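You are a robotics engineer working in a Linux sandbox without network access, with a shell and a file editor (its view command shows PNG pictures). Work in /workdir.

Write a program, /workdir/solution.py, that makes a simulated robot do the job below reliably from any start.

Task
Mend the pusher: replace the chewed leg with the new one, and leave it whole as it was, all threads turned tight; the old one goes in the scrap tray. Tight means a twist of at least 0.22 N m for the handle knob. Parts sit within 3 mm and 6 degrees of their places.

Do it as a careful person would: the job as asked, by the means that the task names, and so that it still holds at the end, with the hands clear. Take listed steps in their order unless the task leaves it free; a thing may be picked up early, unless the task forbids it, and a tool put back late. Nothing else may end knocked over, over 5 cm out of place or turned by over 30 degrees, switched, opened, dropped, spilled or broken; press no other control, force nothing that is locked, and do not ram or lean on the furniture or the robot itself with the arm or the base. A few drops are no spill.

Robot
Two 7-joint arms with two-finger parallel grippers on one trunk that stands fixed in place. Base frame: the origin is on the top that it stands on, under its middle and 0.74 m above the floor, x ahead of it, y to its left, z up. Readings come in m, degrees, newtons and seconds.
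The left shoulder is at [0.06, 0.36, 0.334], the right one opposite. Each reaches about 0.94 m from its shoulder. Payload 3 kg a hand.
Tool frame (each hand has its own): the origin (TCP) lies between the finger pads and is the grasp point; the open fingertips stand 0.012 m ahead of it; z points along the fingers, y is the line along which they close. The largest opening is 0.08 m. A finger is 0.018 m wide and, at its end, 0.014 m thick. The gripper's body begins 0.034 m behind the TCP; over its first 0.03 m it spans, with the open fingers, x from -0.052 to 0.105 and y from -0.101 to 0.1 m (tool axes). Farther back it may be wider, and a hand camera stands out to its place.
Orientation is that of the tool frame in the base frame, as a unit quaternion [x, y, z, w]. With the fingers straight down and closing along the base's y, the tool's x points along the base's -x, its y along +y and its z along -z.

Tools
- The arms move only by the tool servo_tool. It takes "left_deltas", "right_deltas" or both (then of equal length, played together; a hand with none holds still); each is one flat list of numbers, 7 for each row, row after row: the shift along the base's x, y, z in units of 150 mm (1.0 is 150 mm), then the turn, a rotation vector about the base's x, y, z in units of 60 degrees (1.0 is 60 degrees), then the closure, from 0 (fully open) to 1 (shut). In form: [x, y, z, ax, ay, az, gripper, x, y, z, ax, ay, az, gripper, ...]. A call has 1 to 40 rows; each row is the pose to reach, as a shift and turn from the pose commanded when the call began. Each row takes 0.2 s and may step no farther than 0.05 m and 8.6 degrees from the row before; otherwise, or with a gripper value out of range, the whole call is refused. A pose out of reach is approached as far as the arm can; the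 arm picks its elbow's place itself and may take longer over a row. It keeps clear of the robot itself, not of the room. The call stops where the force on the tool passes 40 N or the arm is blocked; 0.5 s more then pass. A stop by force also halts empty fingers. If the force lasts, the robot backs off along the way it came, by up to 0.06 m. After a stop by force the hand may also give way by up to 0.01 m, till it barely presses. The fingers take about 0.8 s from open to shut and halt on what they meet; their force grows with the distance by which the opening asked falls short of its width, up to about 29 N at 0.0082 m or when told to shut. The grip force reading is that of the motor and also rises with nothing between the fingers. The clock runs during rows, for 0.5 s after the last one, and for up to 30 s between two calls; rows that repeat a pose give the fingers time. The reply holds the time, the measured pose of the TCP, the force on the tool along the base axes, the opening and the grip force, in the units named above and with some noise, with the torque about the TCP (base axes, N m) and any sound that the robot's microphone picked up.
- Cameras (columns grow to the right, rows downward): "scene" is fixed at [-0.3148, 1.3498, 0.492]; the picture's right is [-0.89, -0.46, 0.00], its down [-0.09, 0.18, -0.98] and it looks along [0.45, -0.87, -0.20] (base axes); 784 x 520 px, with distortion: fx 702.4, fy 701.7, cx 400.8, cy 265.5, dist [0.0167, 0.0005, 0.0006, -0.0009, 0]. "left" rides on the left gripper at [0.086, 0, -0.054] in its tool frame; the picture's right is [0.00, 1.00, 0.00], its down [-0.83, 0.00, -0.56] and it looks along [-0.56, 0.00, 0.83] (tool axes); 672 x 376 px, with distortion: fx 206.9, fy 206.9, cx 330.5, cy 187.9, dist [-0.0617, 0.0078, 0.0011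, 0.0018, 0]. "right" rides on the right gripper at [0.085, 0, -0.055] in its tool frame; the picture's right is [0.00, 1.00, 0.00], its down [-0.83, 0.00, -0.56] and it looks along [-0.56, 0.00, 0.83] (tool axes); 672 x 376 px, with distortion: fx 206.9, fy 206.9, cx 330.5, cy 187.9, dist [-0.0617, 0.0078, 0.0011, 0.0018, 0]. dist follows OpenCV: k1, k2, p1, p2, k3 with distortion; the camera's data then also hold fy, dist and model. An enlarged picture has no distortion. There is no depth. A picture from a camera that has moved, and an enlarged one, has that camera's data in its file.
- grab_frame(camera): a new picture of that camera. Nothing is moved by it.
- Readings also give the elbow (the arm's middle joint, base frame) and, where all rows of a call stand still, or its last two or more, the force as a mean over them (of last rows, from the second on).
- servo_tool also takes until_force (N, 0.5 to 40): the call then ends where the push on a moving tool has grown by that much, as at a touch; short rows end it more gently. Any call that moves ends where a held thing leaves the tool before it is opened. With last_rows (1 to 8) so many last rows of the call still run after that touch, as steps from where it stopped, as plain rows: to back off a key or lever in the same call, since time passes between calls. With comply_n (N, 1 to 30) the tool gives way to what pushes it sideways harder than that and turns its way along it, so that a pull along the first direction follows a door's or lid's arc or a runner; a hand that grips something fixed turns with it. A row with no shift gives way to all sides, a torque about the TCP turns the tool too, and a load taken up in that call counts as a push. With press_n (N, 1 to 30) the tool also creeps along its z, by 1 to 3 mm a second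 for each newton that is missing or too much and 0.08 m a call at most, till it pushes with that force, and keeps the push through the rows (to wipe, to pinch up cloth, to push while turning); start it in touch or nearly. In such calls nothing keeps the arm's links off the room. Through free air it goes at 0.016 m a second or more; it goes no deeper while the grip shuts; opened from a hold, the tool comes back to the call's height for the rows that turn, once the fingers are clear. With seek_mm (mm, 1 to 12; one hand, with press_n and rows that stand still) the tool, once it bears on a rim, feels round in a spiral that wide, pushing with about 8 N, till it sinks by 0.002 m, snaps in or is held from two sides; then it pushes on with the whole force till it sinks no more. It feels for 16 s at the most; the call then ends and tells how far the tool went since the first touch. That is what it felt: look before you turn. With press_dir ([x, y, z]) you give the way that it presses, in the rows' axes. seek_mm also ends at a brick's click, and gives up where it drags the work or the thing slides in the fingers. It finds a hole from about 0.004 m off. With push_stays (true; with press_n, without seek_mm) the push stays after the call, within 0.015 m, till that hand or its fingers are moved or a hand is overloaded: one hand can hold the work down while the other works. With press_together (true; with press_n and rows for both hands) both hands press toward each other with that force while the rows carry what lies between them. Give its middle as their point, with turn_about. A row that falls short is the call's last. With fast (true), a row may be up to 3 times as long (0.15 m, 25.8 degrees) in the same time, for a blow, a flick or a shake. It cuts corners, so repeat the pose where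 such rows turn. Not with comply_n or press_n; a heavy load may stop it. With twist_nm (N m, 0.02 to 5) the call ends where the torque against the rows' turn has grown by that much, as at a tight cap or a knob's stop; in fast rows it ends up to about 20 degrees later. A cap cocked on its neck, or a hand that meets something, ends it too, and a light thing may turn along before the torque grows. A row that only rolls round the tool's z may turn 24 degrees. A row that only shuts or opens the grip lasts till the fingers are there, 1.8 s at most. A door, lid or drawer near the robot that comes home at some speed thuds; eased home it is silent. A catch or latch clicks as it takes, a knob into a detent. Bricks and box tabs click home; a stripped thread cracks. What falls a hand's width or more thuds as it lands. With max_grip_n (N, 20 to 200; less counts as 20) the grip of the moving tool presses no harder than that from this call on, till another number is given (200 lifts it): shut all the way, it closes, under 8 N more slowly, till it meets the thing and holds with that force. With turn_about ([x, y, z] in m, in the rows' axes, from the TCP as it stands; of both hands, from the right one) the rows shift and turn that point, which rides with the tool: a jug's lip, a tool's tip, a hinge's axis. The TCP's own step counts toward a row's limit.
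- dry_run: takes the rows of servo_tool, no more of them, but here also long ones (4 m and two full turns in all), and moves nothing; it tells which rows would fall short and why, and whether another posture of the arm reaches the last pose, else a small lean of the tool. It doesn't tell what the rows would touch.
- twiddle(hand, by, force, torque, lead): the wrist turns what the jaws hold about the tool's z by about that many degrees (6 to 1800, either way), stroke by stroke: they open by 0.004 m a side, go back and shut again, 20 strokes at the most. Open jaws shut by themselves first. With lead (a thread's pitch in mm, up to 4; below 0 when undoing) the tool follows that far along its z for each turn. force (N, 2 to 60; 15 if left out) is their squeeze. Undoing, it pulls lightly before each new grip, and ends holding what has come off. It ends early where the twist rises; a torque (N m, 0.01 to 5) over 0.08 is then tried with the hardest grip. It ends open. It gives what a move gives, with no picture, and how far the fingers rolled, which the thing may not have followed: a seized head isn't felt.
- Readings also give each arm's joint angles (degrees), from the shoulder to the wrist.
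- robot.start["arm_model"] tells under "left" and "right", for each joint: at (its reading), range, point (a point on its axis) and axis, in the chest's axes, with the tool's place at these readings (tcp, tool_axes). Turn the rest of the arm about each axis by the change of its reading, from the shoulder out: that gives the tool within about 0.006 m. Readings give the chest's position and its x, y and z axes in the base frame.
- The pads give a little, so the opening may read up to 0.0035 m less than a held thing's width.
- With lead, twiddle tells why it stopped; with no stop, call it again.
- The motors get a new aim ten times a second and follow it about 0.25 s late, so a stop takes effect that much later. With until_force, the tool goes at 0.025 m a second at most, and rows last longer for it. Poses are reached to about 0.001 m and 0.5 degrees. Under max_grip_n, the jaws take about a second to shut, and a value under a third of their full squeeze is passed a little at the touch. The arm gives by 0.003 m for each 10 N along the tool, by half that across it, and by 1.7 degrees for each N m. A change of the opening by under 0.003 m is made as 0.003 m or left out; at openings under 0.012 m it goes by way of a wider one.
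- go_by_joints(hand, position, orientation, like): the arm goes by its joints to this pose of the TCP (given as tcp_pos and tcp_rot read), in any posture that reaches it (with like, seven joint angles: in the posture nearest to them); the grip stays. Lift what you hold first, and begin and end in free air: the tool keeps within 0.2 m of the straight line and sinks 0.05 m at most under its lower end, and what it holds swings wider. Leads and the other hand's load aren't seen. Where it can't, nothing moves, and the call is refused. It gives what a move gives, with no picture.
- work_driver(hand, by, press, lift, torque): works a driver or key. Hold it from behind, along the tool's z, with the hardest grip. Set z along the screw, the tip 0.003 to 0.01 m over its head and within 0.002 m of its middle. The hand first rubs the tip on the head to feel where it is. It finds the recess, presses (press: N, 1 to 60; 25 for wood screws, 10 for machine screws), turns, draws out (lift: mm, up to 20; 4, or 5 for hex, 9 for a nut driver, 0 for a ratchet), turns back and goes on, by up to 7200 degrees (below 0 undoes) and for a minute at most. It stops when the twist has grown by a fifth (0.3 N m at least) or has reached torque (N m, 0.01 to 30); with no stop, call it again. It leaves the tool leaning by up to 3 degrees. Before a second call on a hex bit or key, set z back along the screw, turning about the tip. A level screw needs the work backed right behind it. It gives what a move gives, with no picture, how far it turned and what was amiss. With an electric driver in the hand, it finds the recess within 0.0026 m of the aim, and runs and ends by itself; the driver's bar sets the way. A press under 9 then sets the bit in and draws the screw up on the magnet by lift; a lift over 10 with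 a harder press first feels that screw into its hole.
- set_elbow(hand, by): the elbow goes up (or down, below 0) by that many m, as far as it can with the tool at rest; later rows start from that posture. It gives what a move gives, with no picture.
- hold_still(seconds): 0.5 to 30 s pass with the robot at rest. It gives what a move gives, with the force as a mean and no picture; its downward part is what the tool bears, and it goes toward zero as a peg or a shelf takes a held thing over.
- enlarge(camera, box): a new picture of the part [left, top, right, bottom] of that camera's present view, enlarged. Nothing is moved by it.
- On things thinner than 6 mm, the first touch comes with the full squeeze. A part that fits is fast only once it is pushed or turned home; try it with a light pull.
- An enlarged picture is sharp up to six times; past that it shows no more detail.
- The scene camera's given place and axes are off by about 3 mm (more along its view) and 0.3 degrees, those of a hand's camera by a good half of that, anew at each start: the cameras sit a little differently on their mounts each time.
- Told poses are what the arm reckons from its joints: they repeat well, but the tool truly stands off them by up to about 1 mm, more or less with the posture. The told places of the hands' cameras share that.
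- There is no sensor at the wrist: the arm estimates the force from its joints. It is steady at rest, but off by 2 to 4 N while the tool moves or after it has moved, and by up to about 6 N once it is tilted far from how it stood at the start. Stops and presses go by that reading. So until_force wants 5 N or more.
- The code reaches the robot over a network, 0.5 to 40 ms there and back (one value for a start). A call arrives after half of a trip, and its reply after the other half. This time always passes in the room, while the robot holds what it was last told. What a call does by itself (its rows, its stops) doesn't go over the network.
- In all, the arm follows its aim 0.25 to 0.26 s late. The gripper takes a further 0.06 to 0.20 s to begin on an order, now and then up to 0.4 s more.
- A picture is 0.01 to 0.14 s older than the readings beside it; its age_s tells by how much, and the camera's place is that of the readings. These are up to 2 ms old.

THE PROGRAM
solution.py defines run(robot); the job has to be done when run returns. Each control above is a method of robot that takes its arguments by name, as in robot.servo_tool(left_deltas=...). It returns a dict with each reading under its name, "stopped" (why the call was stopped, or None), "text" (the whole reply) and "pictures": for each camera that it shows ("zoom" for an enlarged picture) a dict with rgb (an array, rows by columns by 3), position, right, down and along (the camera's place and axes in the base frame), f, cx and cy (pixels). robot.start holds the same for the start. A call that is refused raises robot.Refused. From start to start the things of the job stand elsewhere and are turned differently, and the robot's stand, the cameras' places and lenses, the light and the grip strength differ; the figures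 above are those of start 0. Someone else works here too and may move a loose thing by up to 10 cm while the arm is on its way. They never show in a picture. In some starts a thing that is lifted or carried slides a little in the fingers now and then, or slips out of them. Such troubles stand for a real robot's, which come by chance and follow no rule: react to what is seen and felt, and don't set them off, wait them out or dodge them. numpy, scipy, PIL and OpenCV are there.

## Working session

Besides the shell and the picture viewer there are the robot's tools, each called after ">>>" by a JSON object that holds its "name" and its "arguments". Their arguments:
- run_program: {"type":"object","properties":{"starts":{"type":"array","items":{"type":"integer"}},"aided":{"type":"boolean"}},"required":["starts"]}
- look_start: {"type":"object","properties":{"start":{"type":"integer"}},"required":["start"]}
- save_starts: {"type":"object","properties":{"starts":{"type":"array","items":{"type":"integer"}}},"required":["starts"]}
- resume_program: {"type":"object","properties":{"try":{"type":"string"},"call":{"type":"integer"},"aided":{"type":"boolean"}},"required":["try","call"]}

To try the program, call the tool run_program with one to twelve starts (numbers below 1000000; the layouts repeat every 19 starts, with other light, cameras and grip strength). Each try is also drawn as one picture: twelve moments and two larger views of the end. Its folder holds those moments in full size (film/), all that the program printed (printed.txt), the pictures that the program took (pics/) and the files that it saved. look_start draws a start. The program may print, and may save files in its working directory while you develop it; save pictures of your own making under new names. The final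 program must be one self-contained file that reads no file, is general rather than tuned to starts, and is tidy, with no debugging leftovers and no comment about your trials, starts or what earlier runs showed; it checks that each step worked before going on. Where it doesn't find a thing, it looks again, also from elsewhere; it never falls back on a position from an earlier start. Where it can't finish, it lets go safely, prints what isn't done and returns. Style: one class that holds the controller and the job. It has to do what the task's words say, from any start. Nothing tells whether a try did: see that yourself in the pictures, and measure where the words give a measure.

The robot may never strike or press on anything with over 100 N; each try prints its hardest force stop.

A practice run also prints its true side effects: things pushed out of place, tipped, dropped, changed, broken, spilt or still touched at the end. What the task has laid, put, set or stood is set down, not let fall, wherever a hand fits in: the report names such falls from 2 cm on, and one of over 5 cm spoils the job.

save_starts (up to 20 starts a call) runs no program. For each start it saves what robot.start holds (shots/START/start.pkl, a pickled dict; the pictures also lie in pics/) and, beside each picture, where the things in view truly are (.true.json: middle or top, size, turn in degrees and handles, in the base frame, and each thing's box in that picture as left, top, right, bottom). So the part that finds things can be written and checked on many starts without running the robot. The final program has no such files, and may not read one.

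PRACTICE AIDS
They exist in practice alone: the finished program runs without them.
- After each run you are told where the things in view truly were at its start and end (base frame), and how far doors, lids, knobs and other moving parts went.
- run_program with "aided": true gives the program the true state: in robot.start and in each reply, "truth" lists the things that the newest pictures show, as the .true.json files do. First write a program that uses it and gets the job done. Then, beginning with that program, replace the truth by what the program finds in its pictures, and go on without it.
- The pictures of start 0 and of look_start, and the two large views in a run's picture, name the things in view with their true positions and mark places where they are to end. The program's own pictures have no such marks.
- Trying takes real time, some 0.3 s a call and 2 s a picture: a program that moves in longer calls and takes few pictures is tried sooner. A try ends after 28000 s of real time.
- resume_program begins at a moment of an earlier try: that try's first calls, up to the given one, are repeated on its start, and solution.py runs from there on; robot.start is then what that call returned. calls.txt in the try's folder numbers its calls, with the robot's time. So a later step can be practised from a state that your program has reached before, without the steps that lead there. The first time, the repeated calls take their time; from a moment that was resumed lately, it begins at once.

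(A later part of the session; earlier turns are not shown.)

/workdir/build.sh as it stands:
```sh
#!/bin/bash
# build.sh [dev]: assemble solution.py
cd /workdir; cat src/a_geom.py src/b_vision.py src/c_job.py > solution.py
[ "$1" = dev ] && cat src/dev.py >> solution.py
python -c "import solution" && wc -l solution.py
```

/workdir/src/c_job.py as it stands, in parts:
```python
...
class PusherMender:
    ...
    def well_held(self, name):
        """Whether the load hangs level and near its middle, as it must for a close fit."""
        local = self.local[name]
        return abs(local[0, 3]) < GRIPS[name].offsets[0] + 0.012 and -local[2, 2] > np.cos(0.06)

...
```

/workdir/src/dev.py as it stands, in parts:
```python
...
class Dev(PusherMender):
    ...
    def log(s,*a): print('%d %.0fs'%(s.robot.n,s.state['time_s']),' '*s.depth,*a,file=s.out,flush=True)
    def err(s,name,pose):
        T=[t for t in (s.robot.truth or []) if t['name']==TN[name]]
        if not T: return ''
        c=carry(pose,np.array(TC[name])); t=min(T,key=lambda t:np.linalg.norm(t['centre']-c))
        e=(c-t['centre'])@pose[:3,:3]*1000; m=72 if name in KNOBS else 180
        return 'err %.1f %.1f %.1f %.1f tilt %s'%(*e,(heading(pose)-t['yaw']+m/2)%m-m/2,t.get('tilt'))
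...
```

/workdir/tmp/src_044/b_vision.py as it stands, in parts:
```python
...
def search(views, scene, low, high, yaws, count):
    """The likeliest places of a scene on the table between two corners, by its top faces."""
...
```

>>> {"name": "run_program", "arguments": {"starts": [100,101,103,105,107], "aided": true}}

```text
start 100: the program ran to its end; ended at 971 s after 747 calls; force stops 0; side effects: none; picture: runs/051_start100/film.png
truly, at the start (base frame, m): pusher sole middle [0.317, 0.103, 0.039], turned -161.0 degrees; leg middle [0.171, -0.181, 0.022], turned -176.0 degrees; leg middle [0.323, 0.086, 0.022], turned 19.0 degrees; riser middle [0.317, 0.103, 0.041], turned -161.0 degrees; pusher handle middle [0.317, 0.103, 0.092], turned -161.0 degrees; handle knob middle [0.409, 0.135, 0.076], turned -161.0 degrees; handle knob middle [0.224, 0.071, 0.076], turned -161.0 degrees; chewed leg middle [0.311, 0.12, 0.022], turned -161.0 degrees; scrap top [0.455, -0.17, 0.004], turned -90.0 degrees; clamp knob middle [0.45, 0.402, 0.013], turned -70.0 degrees; pusher leaflet middle [0.614, 0.093, 0.133], turned -89.0 degrees; feather middle [0.358, 0.418, 0.008], turned -90.0 degrees; clamp knob middle [0.45, 0.477, 0.013], turned -90.0 degrees; feather middle [0.359, 0.466, 0.008], turned -93.0 degrees; scrap tray middle [0.455, -0.17, 0.015], turned -90.0 degrees; feather middle [0.275, 0.417, 0.008], turned -88.0 degrees
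truly, at the end (base frame, m): pusher sole middle [0.332, 0.111, 0.039], turned -152.0 degrees; leg middle [0.324, 0.127, 0.022], turned -152.0 degrees; leg middle [0.34, 0.096, 0.022], turned 28.0 degrees; riser middle [0.332, 0.112, 0.041], turned -152.0 degrees; pusher handle middle [0.331, 0.111, 0.092], turned -152.0 degrees; handle knob middle [0.34, -0.056, 0.013], turned 92.0 degrees; handle knob middle [0.381, 0.018, 0.013], turned -56.0 degrees; chewed leg middle [0.457, -0.169, 0.026], turned -90.0 degrees; scrap top [0.455, -0.17, 0.004], turned -90.0 degrees; feather middle [0.276, 0.607, 0.008], turned -93.0 degrees; feather middle [0.358, 0.605, 0.008], turned -88.0 degrees
Trying to take the handle off: the handle slipped out of the fingers
riser call 370 right grip 33.8
W-2.7 -0.5 -2.7 h-0.0|-0.7/0.8/0.2|-0.1/0.1/0.7|0.2/0.0/0.5|low -0.6|
0.0 3.0 0.0 h-0.5|-0.6/0.9/1.0|-0.1/0.4/1.2|-1.6/1.5/2.6|BLOCKED|
W-1.4 -0.4 -1.4 h-3.4|-0.5/0.6/0.7|-0.1/0.0/0.2|0.2/-0.2/0.0|low -1.4|
W-0.2 0.3 -0.3 h-3.9|-0.5/0.5/0.2|0.1/0.4/0.5|0.1/-0.2/0.2|low -1.2|
Trying to fit the riser: the riser has shifted in the fingers
riser call 472 left grip 34.0
W-2.7 -0.5 -2.7 h1.4|2.5/-2.6/3.3|-0.0/-0.1/0.7|-0.0/-0.1/1.0|low 0.1|
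0.0 3.0 0.0 h4.1|-1.1/1.4/1.2|-1.5/1.9/1.7|BLOCKED|
W-1.4 -0.4 -1.4 h1.3|-0.2/0.1/0.2|-0.0/0.1/0.2|0.2/-0.2/0.5|low -0.2|
W-0.2 0.3 -0.3 h1.4|-0.3/0.4/0.0|-0.0/0.4/0.0|0.1/-0.1/0.5|low -0.6|
real -0.4/0.3/0.2 -0.0/0.4/0.2 0.1/-0.1/0.5
handle call 577 right grip 33.7
W1.4 1.1 -0.8 h0.4|-0.3/0.4/0.7|-0.1/0.3/0.5|0.1/-0.1/0.2|low -0.4|
0.0 3.0 0.0 h0.1|-0.3/0.7/1.2|-0.7/0.9/1.2|-2.7/3.0/3.1|BLOCKED|
W-0.8 0.7 -2.9 h-3.7|2.2/-2.0/1.7|0.0/-0.4/0.0|0.1/-0.4/0.2|low -0.9|
W0.3 2.5 1.6 h-1.5|-0.2/0.2/0.2|0.0/-0.1/0.2|0.1/0.1/0.2|low -1.1|
W-1.1 -2.3 3.5 h-1.6|1.0/-1.2/1.2|0.4/-1.2/1.2|2.4/-2.9/2.9|BLOCKED|
0.0 0.0 3.0 h2.4|0.1/-0.4/0.2|0.1/-0.4/0.2|0.3/-0.5/0.5|BLOCKED|
W-0.4 0.5 -1.3 h2.9|-0.2/-0.0/0.0|0.0/-0.0/0.0|0.0/0.1/0.2|low -1.2|
W-0.6 -2.4 -1.0 h2.7|-0.2/0.5/0.5|0.0/0.2/0.0|0.0/-0.0/0.0|low -1.3|
real 0.0/-0.1/0.2 0.0/0.1/0.2 0.0/0.2/0.2
The pusher is mended.

start 101: the program ran to its end; ended at 1356 s after 1134 calls; force stops 0; side effects: none; picture: runs/051_start101/film.png
truly, at the start (base frame, m): pusher sole middle [0.425, 0.211, 0.039], turned -120.0 degrees; leg middle [0.307, -0.243, 0.022], turned -87.0 degrees; leg middle [0.44, 0.203, 0.022], turned 60.0 degrees; riser middle [0.425, 0.211, 0.041], turned -120.0 degrees; pusher handle middle [0.425, 0.211, 0.092], turned -120.0 degrees; handle knob middle [0.473, 0.296, 0.076], turned -120.0 degrees; handle knob middle [0.376, 0.126, 0.076], turned -120.0 degrees; chewed leg middle [0.41, 0.22, 0.022], turned -120.0 degrees; scrap top [0.455, -0.12, 0.004], turned -90.0 degrees; pusher leaflet middle [0.624, 0.095, 0.133], turned -89.0 degrees; clamp knob middle [0.45, 0.452, 0.013], turned -70.0 degrees; clamp knob middle [0.45, 0.527, 0.013], turned -90.0 degrees; scrap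 tray middle [0.455, -0.12, 0.015], turned -90.0 degrees; spacer middle [0.445, 0.595, 0.014], turned -90.0 degrees; feather middle [0.358, 0.468, 0.008], turned -90.0 degrees; feather middle [0.359, 0.516, 0.008], turned -93.0 degrees
truly, at the end (base frame, m): pusher sole middle [0.421, 0.209, 0.039], turned -116.0 degrees; leg middle [0.405, 0.216, 0.022], turned -115.0 degrees; leg middle [0.437, 0.201, 0.022], turned 65.0 degrees; riser middle [0.421, 0.209, 0.041], turned -116.0 degrees; pusher handle middle [0.42, 0.209, 0.092], turned -116.0 degrees; handle knob middle [0.36, 0.02, 0.013], turned 136.0 degrees; handle knob middle [0.279, 0.101, 0.013], turned 167.0 degrees; chewed leg middle [0.457, -0.119, 0.026], turned -90.0 degrees; scrap top [0.455, -0.12, 0.004], turned -90.0 degrees
 0.0/0.1/1.0 -0.1/0.2/1.0
handle call 451 right grip 36.2
W-0.3 1.4 -0.9 h0.7|0.0/0.1/1.0|0.0/0.1/0.7|0.0/0.0/0.7|low 0.5|
0.0 0.0 3.0 h0.9|0.4/-0.9/0.2|0.4/-0.9/0.2|1.1/-1.1/0.2|BLOCKED|
W1.6 -0.9 -0.2 h3.0|0.3/-0.0/1.2|0.0/0.1/1.4|0.1/-0.0/1.2|low 1.8|
W1.9 -2.0 -2.5 h3.4|0.3/-0.4/0.5|0.0/-0.2/0.7|0.0/-0.1/0.7|low -0.4|
W-0.7 0.1 2.3 h4.2|1.6/-1.4/0.7|0.0/0.1/0.7|0.1/-0.1/0.7|low -0.2|
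0.0 0.0 3.0 h6.4|0.7/-1.2/0.2|0.6/-1.1/0.2|0.1/-0.8/0.0|BLOCKED|
W1.6 -0.5 2.5 h8.0|2.7/-2.7/1.4|0.1/-0.2/1.2|0.0/0.1/1.4|low -0.4|
W0.2 -0.8 2.0 h11.0|2.3/-2.1/1.2|0.2/-0.3/0.7|0.0/-0.2/1.0|low -0.5|
Trying to fit the handle: the handle has shifted in the fingers
handle call 624 right grip 36.4
W-0.3 1.4 -0.9 h0.7|0.1/-0.2/0.5|0.0/-0.3/0.2|0.0/-0.3/0.2|low -0.0|
0.0 0.0 3.0 h1.2|0.3/-0.9/0.2|0.2/-0.9/0.2|0.8/-0.8/0.2|BLOCKED|
W1.6 -0.9 -0.2 h2.5|0.3/-0.2/0.5|0.0/-0.2/0.7|0.0/-0.1/0.7|low -0.3|
W1.9 -2.0 -2.5 h2.7|0.4/-0.4/0.0|0.1/-0.0/0.7|0.0/0.1/0.7|low -0.5|
W-0.7 0.1 2.3 h3.8|1.8/-1.7/0.7|0.1/-0.4/0.7|0.0/0.2/1.2|low -0.3|
0.0 0.0 3.0 h6.3|0.2/-0.7/0.0|0.6/-0.9/0.2|BLOCKED|
W1.6 -0.5 2.5 h7.1|2.8/-2.6/1.4|0.1/-0.3/0.7|0.2/0.1/1.2|low -0.2|
W0.2 -0.8 2.0 h10.3|1.6/-1.5/1.4|0.2/-0.4/0.2|0.1/-0.0/0.2|low -0.7|
Trying to fit the handle: the handle has shifted in the fingers
handle call 798 left grip 35.7
W1.6 1.3 1.2 h0.9|-0.1/-0.3/0.5|0.0/-0.3/0.5|0.2/-0.4/0.5|low 0.2|
0.0 0.0 3.0 h1.7|1.1/-1.4/0.2|1.0/-1.6/0.2|BLOCKED|
W-0.0 -2.0 0.2 h4.3|0.0/0.0/0.7|0.0/0.0/0.5|0.1/-0.1/0.5|low -0.3|
W3.4 0.5 1.4 h4.6|0.7/-0.6/0.2|0.2/-0.2/0.7|0.0/0.1/1.0|low -0.3|
W-2.8 -0.5 -0.1 h5.6|0.2/0.0/0.7|0.0/0.0/0.7|0.0/-0.2/0.5|low -0.3|
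0.0 0.0 3.0 h6.2|0.4/-0.8/0.7|0.2/-0.8/0.7|BLOCKED|
W0.4 2.4 -1.5 h6.9|-0.8/0.9/1.2|0.0/0.6/0.7|-0.1/0.1/-0.0|low -0.7|
W-1.1 0.7 1.5 h6.3|0.0/-0.1/0.2|0.0/-0.0/0.2|0.0/-0.1/0.5|low -0.4|
Trying to fit the handle: the handle has shifted in the fingers
handle call 967 left grip 36.4
W-0.3 1.4 -0.9 h-0.7|0.3/-0.2/0.5|-0.0/-0.2/0.7|-0.0/0.1/0.2|low 0.2|
0.0 0.0 3.0 h-1.0|-0.0/-0.6/1.7|1.1/-1.7/2.4|BLOCKED|
W1.6 -0.9 -0.2 h0.1|-1.5/1.0/0.0|-0.7/1.1/0.0|BLOCKED|
W1.9 -2.0 -2.5 h-1.7|-0.9/0.8/0.2|-0.2/0.1/0.5|-0.1/0.3/0.5|low -0.2|
W-0.7 0.1 2.3 h-3.0|0.1/-0.3/1.0|-0.0/-0.0/0.5|-0.0/-0.0/0.5|low 0.2|
0.0 0.0 3.0 h-3.0|-0.0/0.2/0.0|-0.2/0.4/0.0|0.8/-1.1/1.4|BLOCKED|
W1.6 -0.5 2.5 h-2.5|2.7/-2.4/2.9|0.1/-0.2/0.5|-0.1/0.0/0.5|low 0.2|
W0.2 -0.8 2.0 h-0.2|-0.1/0.2/0.5|-0.0/0.4/0.5|-0.1/0.2/0.7|low -0.1|
real 0.1/0.2/0.5 -0.0/0.1/0.5 -0.0/-0.1/0.5
The pusher is mended.

start 103: the program ran to its end; ended at 986 s after 809 calls; force stops 0; side effects: none; picture: runs/051_start103/film.png
truly, at the start (base frame, m): pusher sole middle [0.336, 0.096, 0.039], turned -52.0 degrees; leg middle [0.275, -0.233, 0.022], turned -96.0 degrees; leg middle [0.35, 0.107, 0.022], turned 128.0 degrees; riser middle [0.336, 0.096, 0.041], turned -52.0 degrees; pusher handle middle [0.336, 0.096, 0.092], turned -52.0 degrees; handle knob middle [0.275, 0.172, 0.076], turned -52.0 degrees; handle knob middle [0.397, 0.019, 0.076], turned -52.0 degrees; chewed leg middle [0.322, 0.085, 0.022], turned -52.0 degrees; scrap top [0.405, -0.22, 0.004], turned -90.0 degrees; pusher leaflet middle [0.566, 0.002, 0.133], turned -88.0 degrees; scrap tray middle [0.405, -0.22, 0.015], turned -90.0 degrees; clamp knob middle [0.4, 0.427, 0.013], turned -90.0 degrees; spacer middle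 [0.395, 0.495, 0.014], turned -90.0 degrees; feather middle [0.308, 0.368, 0.008], turned -90.0 degrees; feather middle [0.309, 0.416, 0.008], turned -93.0 degrees; spacer middle [0.395, 0.555, 0.014], turned -90.0 degrees
truly, at the end (base frame, m): pusher sole middle [0.33, 0.096, 0.039], turned -42.0 degrees; leg middle [0.318, 0.083, 0.022], turned -43.0 degrees; leg middle [0.342, 0.109, 0.022], turned 138.0 degrees; riser middle [0.329, 0.096, 0.041], turned -42.0 degrees; pusher handle middle [0.33, 0.096, 0.092], turned -42.0 degrees; handle knob middle [0.359, 0.219, 0.013], turned -127.0 degrees; handle knob middle [0.32, -0.039, 0.013], turned 85.0 degrees; chewed leg middle [0.407, -0.219, 0.026], turned -90.0 degrees; scrap top [0.405, -0.22, 0.004], turned -90.0 degrees; feather board leaflet middle [0.594, 0.72, 0.133], turned -90.0 degrees
Trying to fit the new leg: the new leg is not where it was
Trying to fit the new leg: the new leg is not where it was
riser call 358 right grip 33.0
W2.1 1.8 1.5 h0.4|1.4/-1.2/0.2|0.0/0.1/1.4|-0.3/0.4/1.7|low -1.2|
0.0 0.0 3.0 h1.4|0.3/-0.1/0.2|-0.1/0.0/0.5|0.1/-0.0/0.2|low -1.1|
W-2.1 1.4 -2.1 h1.6|0.8/-0.4/0.7|0.2/-0.1/1.2|-0.2/0.0/1.2|low -1.1|
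W-0.7 1.2 1.8 h2.3|0.9/-0.9/0.0|0.1/-0.2/1.0|-0.1/0.0/1.0|low -1.1|
real 1.2/-1.1/0.5 0.0/-0.1/1.4 -0.2/0.3/1.4
handle call 464 right grip 32.2
W1.3 -1.0 -0.9 h0.6|-0.1/0.0/0.2|0.0/0.1/0.2|-0.1/0.2/0.2|low -0.4|
0.0 3.0 0.0 h0.6|-0.1/0.6/1.0|-0.7/1.1/1.2|-2.8/3.0/3.1|BLOCKED|
W-1.4 -1.4 0.5 h-3.2|0.0/-0.0/0.2|0.0/-0.0/0.2|0.0/-0.3/0.2|low -0.8|
W2.3 1.1 -0.9 h-3.3|0.0/-0.2/0.2|0.0/-0.0/0.2|0.0/-0.2/0.5|low -0.9|
W0.5 0.5 1.1 h-3.3|0.0/-0.1/0.5|0.0/0.0/0.2|0.0/-0.3/0.5|low -0.9|
0.0 3.0 0.0 h-3.4|-0.6/0.8/0.5|-0.5/1.0/0.7|-1.4/1.5/1.4|BLOCKED|
W-0.8 -0.4 1.0 h-5.8|-0.4/0.3/0.0|0.0/0.1/0.2|0.0/0.0/0.5|low -1.3|
W0.4 -1.5 2.0 h-6.1|0.3/-0.6/0.7|0.0/-0.3/0.5|0.0/-0.2/0.2|low -1.6|
Trying to fit the handle: the handle has shifted in the fingers
handle call 638 right grip 32.8
W-2.1 -1.7 -2.1 h0.1|0.1/-0.1/0.0|0.0/-0.3/0.2|0.0/0.0/0.2|low -0.1|
0.0 3.0 0.0 h0.2|-0.3/0.8/1.0|-1.2/1.5/1.7|BLOCKED|
W1.5 1.2 -2.2 h-1.2|1.0/-1.0/1.0|0.0/-0.1/0.0|0.0/-0.1/-0.0|low -0.8|
W2.9 -0.0 -2.0 h-0.1|0.2/-0.1/0.0|0.0/-0.1/0.2|0.0/0.1/0.2|low -0.8|
W1.6 2.3 0.5 h0.0|-0.3/0.1/0.2|0.0/-0.3/0.0|0.0/0.2/0.5|low -1.1|
0.0 3.0 0.0 h-0.5|-0.1/0.4/0.2|-0.3/0.7/1.0|-1.9/2.0/2.1|BLOCKED|
W0.9 0.1 -0.2 h-3.0|-0.1/0.2/0.2|-0.1/-0.1/0.2|0.0/-0.2/0.2|low -1.1|
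W-0.4 -0.3 0.8 h-3.1|0.0/-0.1/0.0|0.0/-0.2/0.2|0.0/-0.1/0.2|low -1.4|
real 0.0/0.2/0.2 0.0/0.1/0.0 0.0/0.1/0.0
The pusher is mended.

start 105: the program ran to its end; ended at 804 s after 731 calls; force stops 0; side effects: none; picture: runs/051_start105/film.png
truly, at the start (base frame, m): pusher sole middle [0.227, 0.073, 0.039], turned -117.0 degrees; leg middle [0.193, -0.094, 0.022], turned 173.0 degrees; leg middle [0.243, 0.065, 0.022], turned 63.0 degrees; riser middle [0.227, 0.073, 0.041], turned -117.0 degrees; pusher handle middle [0.227, 0.073, 0.092], turned -117.0 degrees; handle knob middle [0.272, 0.16, 0.076], turned -117.0 degrees; handle knob middle [0.182, -0.015, 0.076], turned -117.0 degrees; chewed leg middle [0.212, 0.081, 0.022], turned -117.0 degrees; scrap top [0.301, -0.27, 0.004], turned -166.0 degrees; pusher leaflet middle [0.562, 0.125, 0.133], turned -94.0 degrees; scrap tray middle [0.301, -0.27, 0.015], turned -166.0 degrees; clamp knob middle [0.45, 0.402, 0.013], turned -70.0 degrees; clamp knob middle [0.45, 0.477, 0.013], turned -90.0 degrees; feather middle [0.358, 0.418, 0.008], turned -90.0 degrees; spacer middle [0.445, 0.545, 0.014], turned -90.0 degrees
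truly, at the end (base frame, m): pusher sole middle [0.218, 0.07, 0.039], turned -108.0 degrees; leg middle [0.202, 0.076, 0.022], turned -108.0 degrees; leg middle [0.235, 0.065, 0.022], turned 72.0 degrees; riser middle [0.217, 0.07, 0.041], turned -108.0 degrees; pusher handle middle [0.218, 0.071, 0.092], turned -108.0 degrees; handle knob middle [0.36, 0.121, 0.013], turned 166.0 degrees; handle knob middle [0.297, 0.003, 0.013], turned 167.0 degrees; chewed leg middle [0.301, -0.269, 0.026], turned -166.0 degrees; scrap top [0.301, -0.27, 0.004], turned -166.0 degrees; feather middle [0.276, 0.607, 0.008], turned -93.0 degrees; feather middle [0.358, 0.605, 0.008], turned -88.0 degrees
riser call 339 right grip 30.1
W-1.2 -1.0 0.4 h-2.9|5.6/-5.5/3.1|4.7/-5.2/2.4|BLOCKED|
Trying to fit the riser: the sole is not where it was
riser call 377 right grip 30.3
W1.7 -0.3 1.6 h0.1|1.6/-2.0/1.2|2.4/-2.6/1.7|BLOCKED|
0.0 0.0 3.0 h3.2|0.2/-0.8/1.4|0.2/-0.3/1.7|1.7/-1.9/3.3|BLOCKED|
W-1.2 -2.6 -0.5 h5.9|-0.5/0.8/0.2|-0.3/0.4/0.2|-0.1/0.4/0.7|BLOCKED|
W0.6 3.1 3.5 h4.7|-0.4/0.3/-0.0|-0.1/0.2/-0.0|BLOCKED|
Trying to fit the riser: the riser has shifted in the fingers
riser call 466 right grip 30.0
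W0.8 2.0 -0.2 h-0.1|-0.1/0.4/0.7|-0.5/0.4/0.7|-3.5/3.5/3.8|BLOCKED|
0.0 0.0 3.0 h-5.3|1.1/-1.4/1.4|1.2/-1.6/1.7|BLOCKED|
W0.9 0.3 2.4 h-3.3|0.5/-0.8/1.2|1.1/-1.4/1.7|BLOCKED|
W1.1 1.5 -1.9 h-1.8|0.4/-0.4/0.2|0.0/0.1/0.2|0.0/0.1/0.2|low -0.9|
real 0.3/-0.2/0.2 0.0/-0.2/0.2 -0.1/-0.1/0.2
handle call 562 right grip 29.5
W-1.9 -0.0 1.3 h0.7|0.3/-0.8/0.2|0.4/-0.8/0.0|0.3/-1.0/0.0|BLOCKED|
0.0 3.0 0.0 h1.4|-0.2/0.9/1.7|-1.1/1.2/1.9|BLOCKED|
W1.1 0.6 -0.4 h-0.0|-0.3/0.3/0.7|0.0/0.3/0.7|0.1/-0.2/0.2|low -0.4|
W2.2 0.7 0.7 h-0.2|0.2/-0.4/0.0|0.0/-0.2/0.2|0.2/0.0/0.5|low -0.7|
W0.0 -1.6 -2.3 h0.5|-0.2/0.3/0.7|0.1/-0.1/0.5|-0.2/0.5/0.7|low -0.8|
0.0 0.0 3.0 h0.2|0.5/-1.0/0.2|0.4/-1.0/0.5|0.8/-1.2/0.7|BLOCKED|
W1.8 -1.3 -0.5 h2.0|0.1/-0.3/0.5|0.1/-0.3/0.7|0.2/0.1/1.0|low -0.8|
W-0.8 0.1 1.1 h2.3|0.2/0.1/0.5|0.1/0.1/0.5|0.2/-0.1/0.5|low -1.0|
real 0.0/0.2/0.7 0.1/0.0/0.7 0.2/-0.1/0.7
The pusher is mended.

start 107: the program ran to its end; ended at 1643 s after 1372 calls; force stops 0; side effects: none; picture: runs/051_start107/film.png
truly, at the start (base frame, m): pusher sole middle [0.253, 0.115, 0.039], turned -150.0 degrees; leg middle [0.283, -0.266, 0.022], turned 170.0 degrees; leg middle [0.262, 0.1, 0.022], turned 30.0 degrees; riser middle [0.253, 0.115, 0.041], turned -150.0 degrees; pusher handle middle [0.253, 0.115, 0.092], turned -150.0 degrees; handle knob middle [0.337, 0.164, 0.076], turned -150.0 degrees; handle knob middle [0.168, 0.066, 0.076], turned -150.0 degrees; chewed leg middle [0.244, 0.131, 0.022], turned -150.0 degrees; scrap top [0.271, -0.133, 0.004], turned 4.0 degrees; pusher leaflet middle [0.545, -0.018, 0.133], turned -89.0 degrees; clamp knob middle [0.4, 0.427, 0.013], turned -90.0 degrees; clamp knob middle [0.4, 0.352, 0.013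], turned -70.0 degrees; spacer middle [0.395, 0.495, 0.014], turned -90.0 degrees; spacer middle [0.395, 0.555, 0.014], turned -90.0 degrees; feather middle [0.309, 0.416, 0.008], turned -93.0 degrees; feather middle [0.308, 0.461, 0.008], turned -89.0 degrees
truly, at the end (base frame, m): pusher sole middle [0.263, 0.101, 0.039], turned -141.0 degrees; leg middle [0.251, 0.114, 0.022], turned -141.0 degrees; leg middle [0.273, 0.087, 0.022], turned 39.0 degrees; riser middle [0.262, 0.102, 0.041], turned -141.0 degrees; pusher handle middle [0.253, 0.116, 0.092], turned -150.0 degrees; handle knob middle [0.34, 0.04, 0.013], turned 134.0 degrees; handle knob middle [0.3, -0.02, 0.013], turned 105.0 degrees; chewed leg middle [0.27, -0.132, 0.026], turned -177.0 degrees; scrap top [0.271, -0.133, 0.004], turned 4.0 degrees; feather board leaflet middle [0.594, 0.72, 0.133], turned -90.0 degrees
5|-0.1/0.4/0.5|-0.0/0.4/0.2|-0.1/0.4/0.5|low 0.0|
0.0 0.0 3.0 h-1.1|-0.3/-0.2/1.0|-0.0/-0.2/1.0|0.1/-0.5/1.2|BLOCKED|
W0.5 -0.7 0.1 h-1.1|-0.0/0.2/0.2|-0.0/0.4/0.2|-0.0/0.4/-0.0|low -0.0|
W2.6 -0.2 1.0 h-1.4|-0.7/0.2/0.2|-0.1/0.1/0.5|-0.0/0.2/0.5|low -0.3|
W0.1 1.3 -0.0 h-2.0|-0.0/-0.1/0.2|-0.0/0.0/0.0|-0.0/-0.1/0.2|low -0.3|
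0.0 3.0 0.0 h-2.3|-0.6/1.1/1.0|-1.3/1.6/1.2|BLOCKED|
W0.6 0.7 0.0 h-4.0|0.3/-0.3/0.0|-0.0/-0.1/0.2|-0.1/0.1/0.2|low -0.0|
W-1.0 -1.3 -0.1 h-4.0|0.1/0.0/0.0|-0.0/0.1/0.2|-0.0/-0.2/0.2|low -0.2|
Trying to fit the handle: the handle has shifted in the fingers
handle call 828 right grip 33.9
W-1.0 -2.1 1.2 h-0.5|-1.2/1.0/1.0|-0.1/0.1/0.0|-0.0/-0.0/-0.0|low 0.3|
0.0 3.0 0.0 h-2.1|-0.8/1.4/1.2|-1.3/1.6/1.2|BLOCKED|
W-2.0 1.1 0.1 h-4.2|-0.7/0.5/0.2|-0.0/-0.1/1.0|-0.0/-0.1/0.7|low 0.2|
W3.3 0.1 1.0 h-5.0|-0.6/0.4/0.2|-0.0/-0.1/0.7|-0.1/-0.2/0.7|low -0.5|
W-1.3 -0.4 1.9 h-5.6|-0.2/0.3/0.0|-0.0/0.3/0.2|-0.0/-0.2/0.5|low -0.4|
0.0 0.0 3.0 h-6.0|-0.1/-0.4/0.7|-0.1/0.2/0.0|-0.0/0.2/0.2|low -0.7|
W0.1 -1.5 0.1 h-6.1|0.4/-0.5/0.2|-0.0/-0.1/0.2|-0.2/0.2/0.2|low -0.4|
W1.1 -0.6 -0.9 h-6.0|-0.1/-0.0/0.5|-0.0/-0.0/0.2|-0.1/0.1/0.2|low -0.6|
Trying to fit the handle: the handle has shifted in the fingers
handle call 1003 right grip 33.9
W-0.5 0.8 -2.8 h0.5|2.0/-1.7/1.4|0.4/-0.8/0.5|0.1/-0.7/0.5|low -0.7|
0.0 3.0 0.0 h3.4|0.1/0.4/1.4|-0.2/0.7/1.7|-1.9/2.1/2.9|BLOCKED|
W1.0 -0.1 -3.0 h1.1|1.6/-1.7/1.2|0.0/-0.3/0.2|0.0/-0.3/0.2|low 0.1|
W-0.0 -0.1 -0.7 h3.2|0.2/0.3/1.0|0.0/0.1/0.7|0.1/0.0/0.7|low -0.4|
W1.5 1.0 -0.4 h3.6|-0.1/0.1/0.5|0.0/0.1/0.5|0.1/-0.1/0.7|low -0.2|
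0.0 0.0 3.0 h3.8|0.6/-1.2/0.2|1.0/-1.3/0.2|BLOCKED|
W-2.3 1.5 1.0 h5.4|0.2/-0.1/0.2|0.0/-0.1/0.2|0.0/0.0/0.2|low -0.2|
W2.4 -1.4 -2.0 h5.8|-0.1/0.1/0.2|0.0/-0.1/0.2|0.0/0.1/0.2|low -0.6|
Trying to fit the handle: the handle has shifted in the fingers
handle call 1177 left grip 34.3
W-0.6 0.2 -0.2 h-0.5|0.1/-0.1/0.5|-0.0/0.0/0.2|-0.0/0.0/0.2|low -0.2|
0.0 0.0 3.0 h-0.6|-0.1/-0.7/1.4|0.3/-0.8/1.7|0.9/-0.9/1.7|BLOCKED|
W1.8 0.8 0.3 h0.6|-0.5/0.6/0.2|-0.0/0.4/0.2|-0.1/0.1/0.7|low 0.0|
W-1.1 -0.8 -0.4 h-0.0|0.3/-0.2/0.2|-0.0/-0.1/0.2|-0.0/-0.1/0.2|low -0.4|
W-1.8 -0.1 -0.0 h-0.0|0.4/-0.2/0.0|-0.0/0.2/0.5|-0.0/0.2/0.5|low -0.9|
0.0 3.0 0.0 h-0.1|-0.1/0.2/0.0|-0.0/0.2/0.0|-0.1/0.3/-0.0|low -0.8|
W-2.1 0.7 3.0 h-0.5|0.2/-0.2/0.5|-0.0/-0.2/0.5|-0.0/-0.2/0.7|low -0.7|
W0.8 -0.1 -1.0 h-0.4|-0.1/0.1/0.2|-0.0/0.1/0.2|-0.0/-0.0/0.5|low -0.5|
real -0.1/0.3/0.2 -0.0/0.3/0.0 -0.0/0.2/0.2
The pusher is mended.
```

```bash
cd /workdir && cat rl.sh lg.sh; awk '$1>=322 && $1<=400' runs/051_start105/log.txt | cut -c1-170
```

```text
#!/bin/bash
# rl.sh run from to : recovery-level trace
./lg.sh $1 ${2:-0} ${3:-99999} | grep -v "stroke\|fit \|< locate\|> hunt\|firm_turn\|> recover\|scars\|> peek\|> set_down\|> unload\|> retrieve\|> take_fallen\|touch \[" | sed 's/  */ /g; s/ q \[.*//; s/ z \(0\.[0-9][0-9][0-9]\)[0-9]*/ z\1/' | cut -c1-${W:-130}
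#!/bin/bash
# lg.sh run from to : trace lines of calls from..to
grep -v "^ \|^Trace\|^$" /workdir/runs/$1/log.txt | awk -v a=${2:-0} -v b=${3:-99999} '$1>=a && $1<=b' | sed 's/ tilt 0$//; s/stopped in row \([0-9]*\) ([a-z]* hand): /r\1 /; s/the force on the tool changed by as[ a-z]*/touch /' | cut -c1-${W:-150}
326 476s     stop: stopped in row 6 (right hand): the force on the tool changed by as muc [0.2141 0.101  0.0431] F [1.5, -0.5, 2.4] Tz 0.12
326 478s    < lower  -0.0005 gap 0.0125 29.9 z 0.0431 q [  83   24   -9  138   13   18 -184]
329 480s   fit sole/None n1 sup 0.71 d -0.2 0.7 -0.1 | 0.0 0.1 -0.2 err 0.5 -0.6 0.0 0.4 tilt 0
329 480s   fit new leg/sole n1 sup 0.92 d 0.1 -0.2 -1.4 | 0.0 -0.1 0.0 err 0.2 0.0 -1.4 0.4 tilt 0
329 480s  > assemble riser r
330 480s   < choose riser sole right cost 1.2 goal [0.226 0.072] -114
330 480s   > pick riser r
333 483s    fit riser/None n1 sup 0.96 d -0.8 1.0 0.0 | 0.0 0.0 -0.0 err -0.6 -0.0 0.0 -0.3 tilt 0
336 488s    < close_in riser None gap 0.0296 29.7 z 0.0294 q [  82   50  -20   92   24   41 -122]
338 488s    fit riser/right n1 sup 0.54 d -0.6 -0.6 -0.8 | 0.0 0.2 -0.1 err 0.0 -0.9 -0.9 -0.3 tilt 0
339 488s   < choose riser sole right cost 0.0 goal [0.226 0.072] -114
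339 488s   > peek sole r
342 494s    fit riser/right n1 sup 0.92 d 0.9 -0.1 -0.2 | 0.0 -0.4 0.0 err -0.0 -1.5 -0.4 0.2 tilt 1
342 494s    fit sole/None n1 sup 0.85 d 0.1 -0.0 0.0 | -0.0 -0.1 -0.1 err 0.5 -0.7 0.0 0.3 tilt 0
345 496s   fit riser/right n1 sup 0.70 d 1.6 -0.0 -0.2 | 0.0 -2.7 0.0 err 1.0 -0.6 2.3 -0.0 tilt 5
350 508s    tipping 5.6/-5.5/3.1
352 509s    tipping 4.7/-5.2/2.4
352 509s   < find_studs riser 0.0
354 510s   > peek sole r
357 512s    fit riser/right n1 sup 0.88 d -0.1 0.5 -1.1 | -0.0 -0.6 0.1 err 0.4 -0.7 2.1 0.4 tilt 2
357 512s    fit sole/None n1 sup 0.76 d -3.0 -6.7 -0.4 | 0.0 0.0 4.5 err 0.6 0.5 -0.4 -0.2 tilt 0
357 512s   SETBACK the sole is not where it was
357 512s  > recover  r
360 518s  > assemble riser r
360 518s   < choose riser sole None
360 518s   > unload  r
361 518s    < choose riser right cost 9.2 goal [ 0.48 -0.18] -54
361 518s    > set_down riser r
365 525s      stop: stopped in row 6 (right hand): the force on the tool changed by as muc [ 0.5001 -0.206   0.0304] F [0.5, -0.7, 0.4] Tz 0.15
365 527s     < lower  0.001 gap 0.0296 30.3 z 0.0304 q [ 31  24 -10 143  -9  12 -96]
368 529s   < choose riser sole right cost 1.0 goal [0.221 0.077] -109
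368 529s   > pick riser r
371 531s    fit riser/None n1 sup 0.87 d -0.3 -0.0 0.0 | 0.0 0.0 -0.2 err 0.5 -0.6 0.0 0.3 tilt 0
374 535s    < close_in riser None gap 0.0296 29.8 z 0.0295 q [  23   24   -3  142    4   14 -110]
376 536s    fit riser/right n1 sup 0.92 d -0.6 -0.6 -0.2 | 0.0 0.4 -0.2 err 0.1 -1.1 -0.1 0.2 tilt 0
377 536s   < choose riser sole right cost 0.1 goal [0.221 0.077] -109
377 536s   > peek sole r
380 541s    fit riser/right n1 sup 0.92 d 0.5 0.2 -1.0 | -0.0 -0.2 -0.0 err 0.4 -0.4 -0.5 -0.3 tilt 0
380 541s    fit sole/None n1 sup 0.75 d -0.2 -0.0 0.0 | 0.0 -0.0 -0.1 err 0.5 0.5 -0.4 -0.3 tilt 0
383 542s   fit riser/right n1 sup 0.92 d -0.1 0.2 0.2 | -0.0 -0.2 0.0 err 0.3 -0.3 -0.4 -0.4 tilt 0
388 546s    tipping 1.6/-2.0/1.2
390 547s    tipping 2.4/-2.6/1.7
390 547s   < find_studs riser 0.0
392 548s   > peek sole r
395 550s    fit riser/right n1 sup 0.92 d 0.5 -0.7 -0.3 | 0.0 -0.6 -0.0 err 0.4 -0.7 -0.6 -0.4 tilt 1
395 550s    fit sole/None n1 sup 0.76 d 1.6 -0.6 -0.0 | 0.0 0.0 0.1 err -0.1 0.2 -0.4 -0.1 tilt 0
398 552s   fit riser/right n1 sup 0.92 d -0.0 0.6 0.3 | -0.0 -0.2 0.1 err 0.4 -0.1 -0.5 0.3 tilt 1
```

```bash
cd /workdir && cat > t36.py <<'EOF'
import glob,re,numpy as np,collections
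D=collections.defaultdict(list)
for f in sorted(glob.glob('runs/0[34]*/log.txt')):
    if f>'runs/044': continue
    on=False
    for l in open(f):
        if '> assemble' in l: on=True; acc=0
        m=re.search(r'fit (new leg|riser|handle)/(left|right) n(\d+) sup (\S+) d (\S+) (\S+) (\S+) \| (\S+) (\S+) (\S+) err.*tilt (\d+)',l)
        if '> pick' in l: acc=0
        if m and on:
            acc+=float(m[9]); D[m[1]].append((acc,int(m[11]),float(m[4])))
for k,v in D.items():
    v=np.array(v); a=abs(v[:,0]); print(k,len(v),np.histogram(a,[0,.5,1,1.5,2,2.5,3.4,90])[0], 'true>=3:',np.round(v[v[:,1]>=3][:14],1).tolist())
EOF
python t36.py
```

```text
new leg 219 [191  21   1   4   2   0   0] true>=3: [[2.0, 4.0, 0.7], [1.6, 3.0, 0.9]]
riser 184 [144  30   5   3   1   1   0] true>=3: [[-0.6, 180.0, 0.9], [-0.2, 180.0, 0.9], [0.4, 180.0, 0.8], [0.4, 180.0, 0.5], [-0.4, 180.0, 0.7], [-0.2, 180.0, 0.6], [-0.2, 180.0, 0.9], [-0.3, 180.0, 0.8], [-0.2, 179.0, 0.9], [-0.2, 180.0, 0.9], [-0.3, 180.0, 0.5], [0.1, 180.0, 0.9], [0.1, 179.0, 0.9], [-0.4, 180.0, 1.0]]
handle 244 [100 105  17   3   1   5  13] true>=3: [[-3.8, 3.0, 0.9], [-3.3, 3.0, 0.9], [-4.7, 3.0, 0.8], [-3.4, 3.0, 0.7], [-3.7, 3.0, 0.8], [3.2, 3.0, 0.8], [-1.6, 3.0, 0.9]]
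```

```bash
cd /workdir && sed -i 's/-local\[2, 2\] > np.cos(0.06)/-local[2, 2] > np.cos(0.035)/' src/c_job.py && grep -n "np.cos(0.035)" src/c_job.py && ./build.sh dev
```

```text
778:        return abs(local[0, 3]) < GRIPS[name].offsets[0] + 0.012 and -local[2, 2] > np.cos(0.035)
1922 solution.py
```

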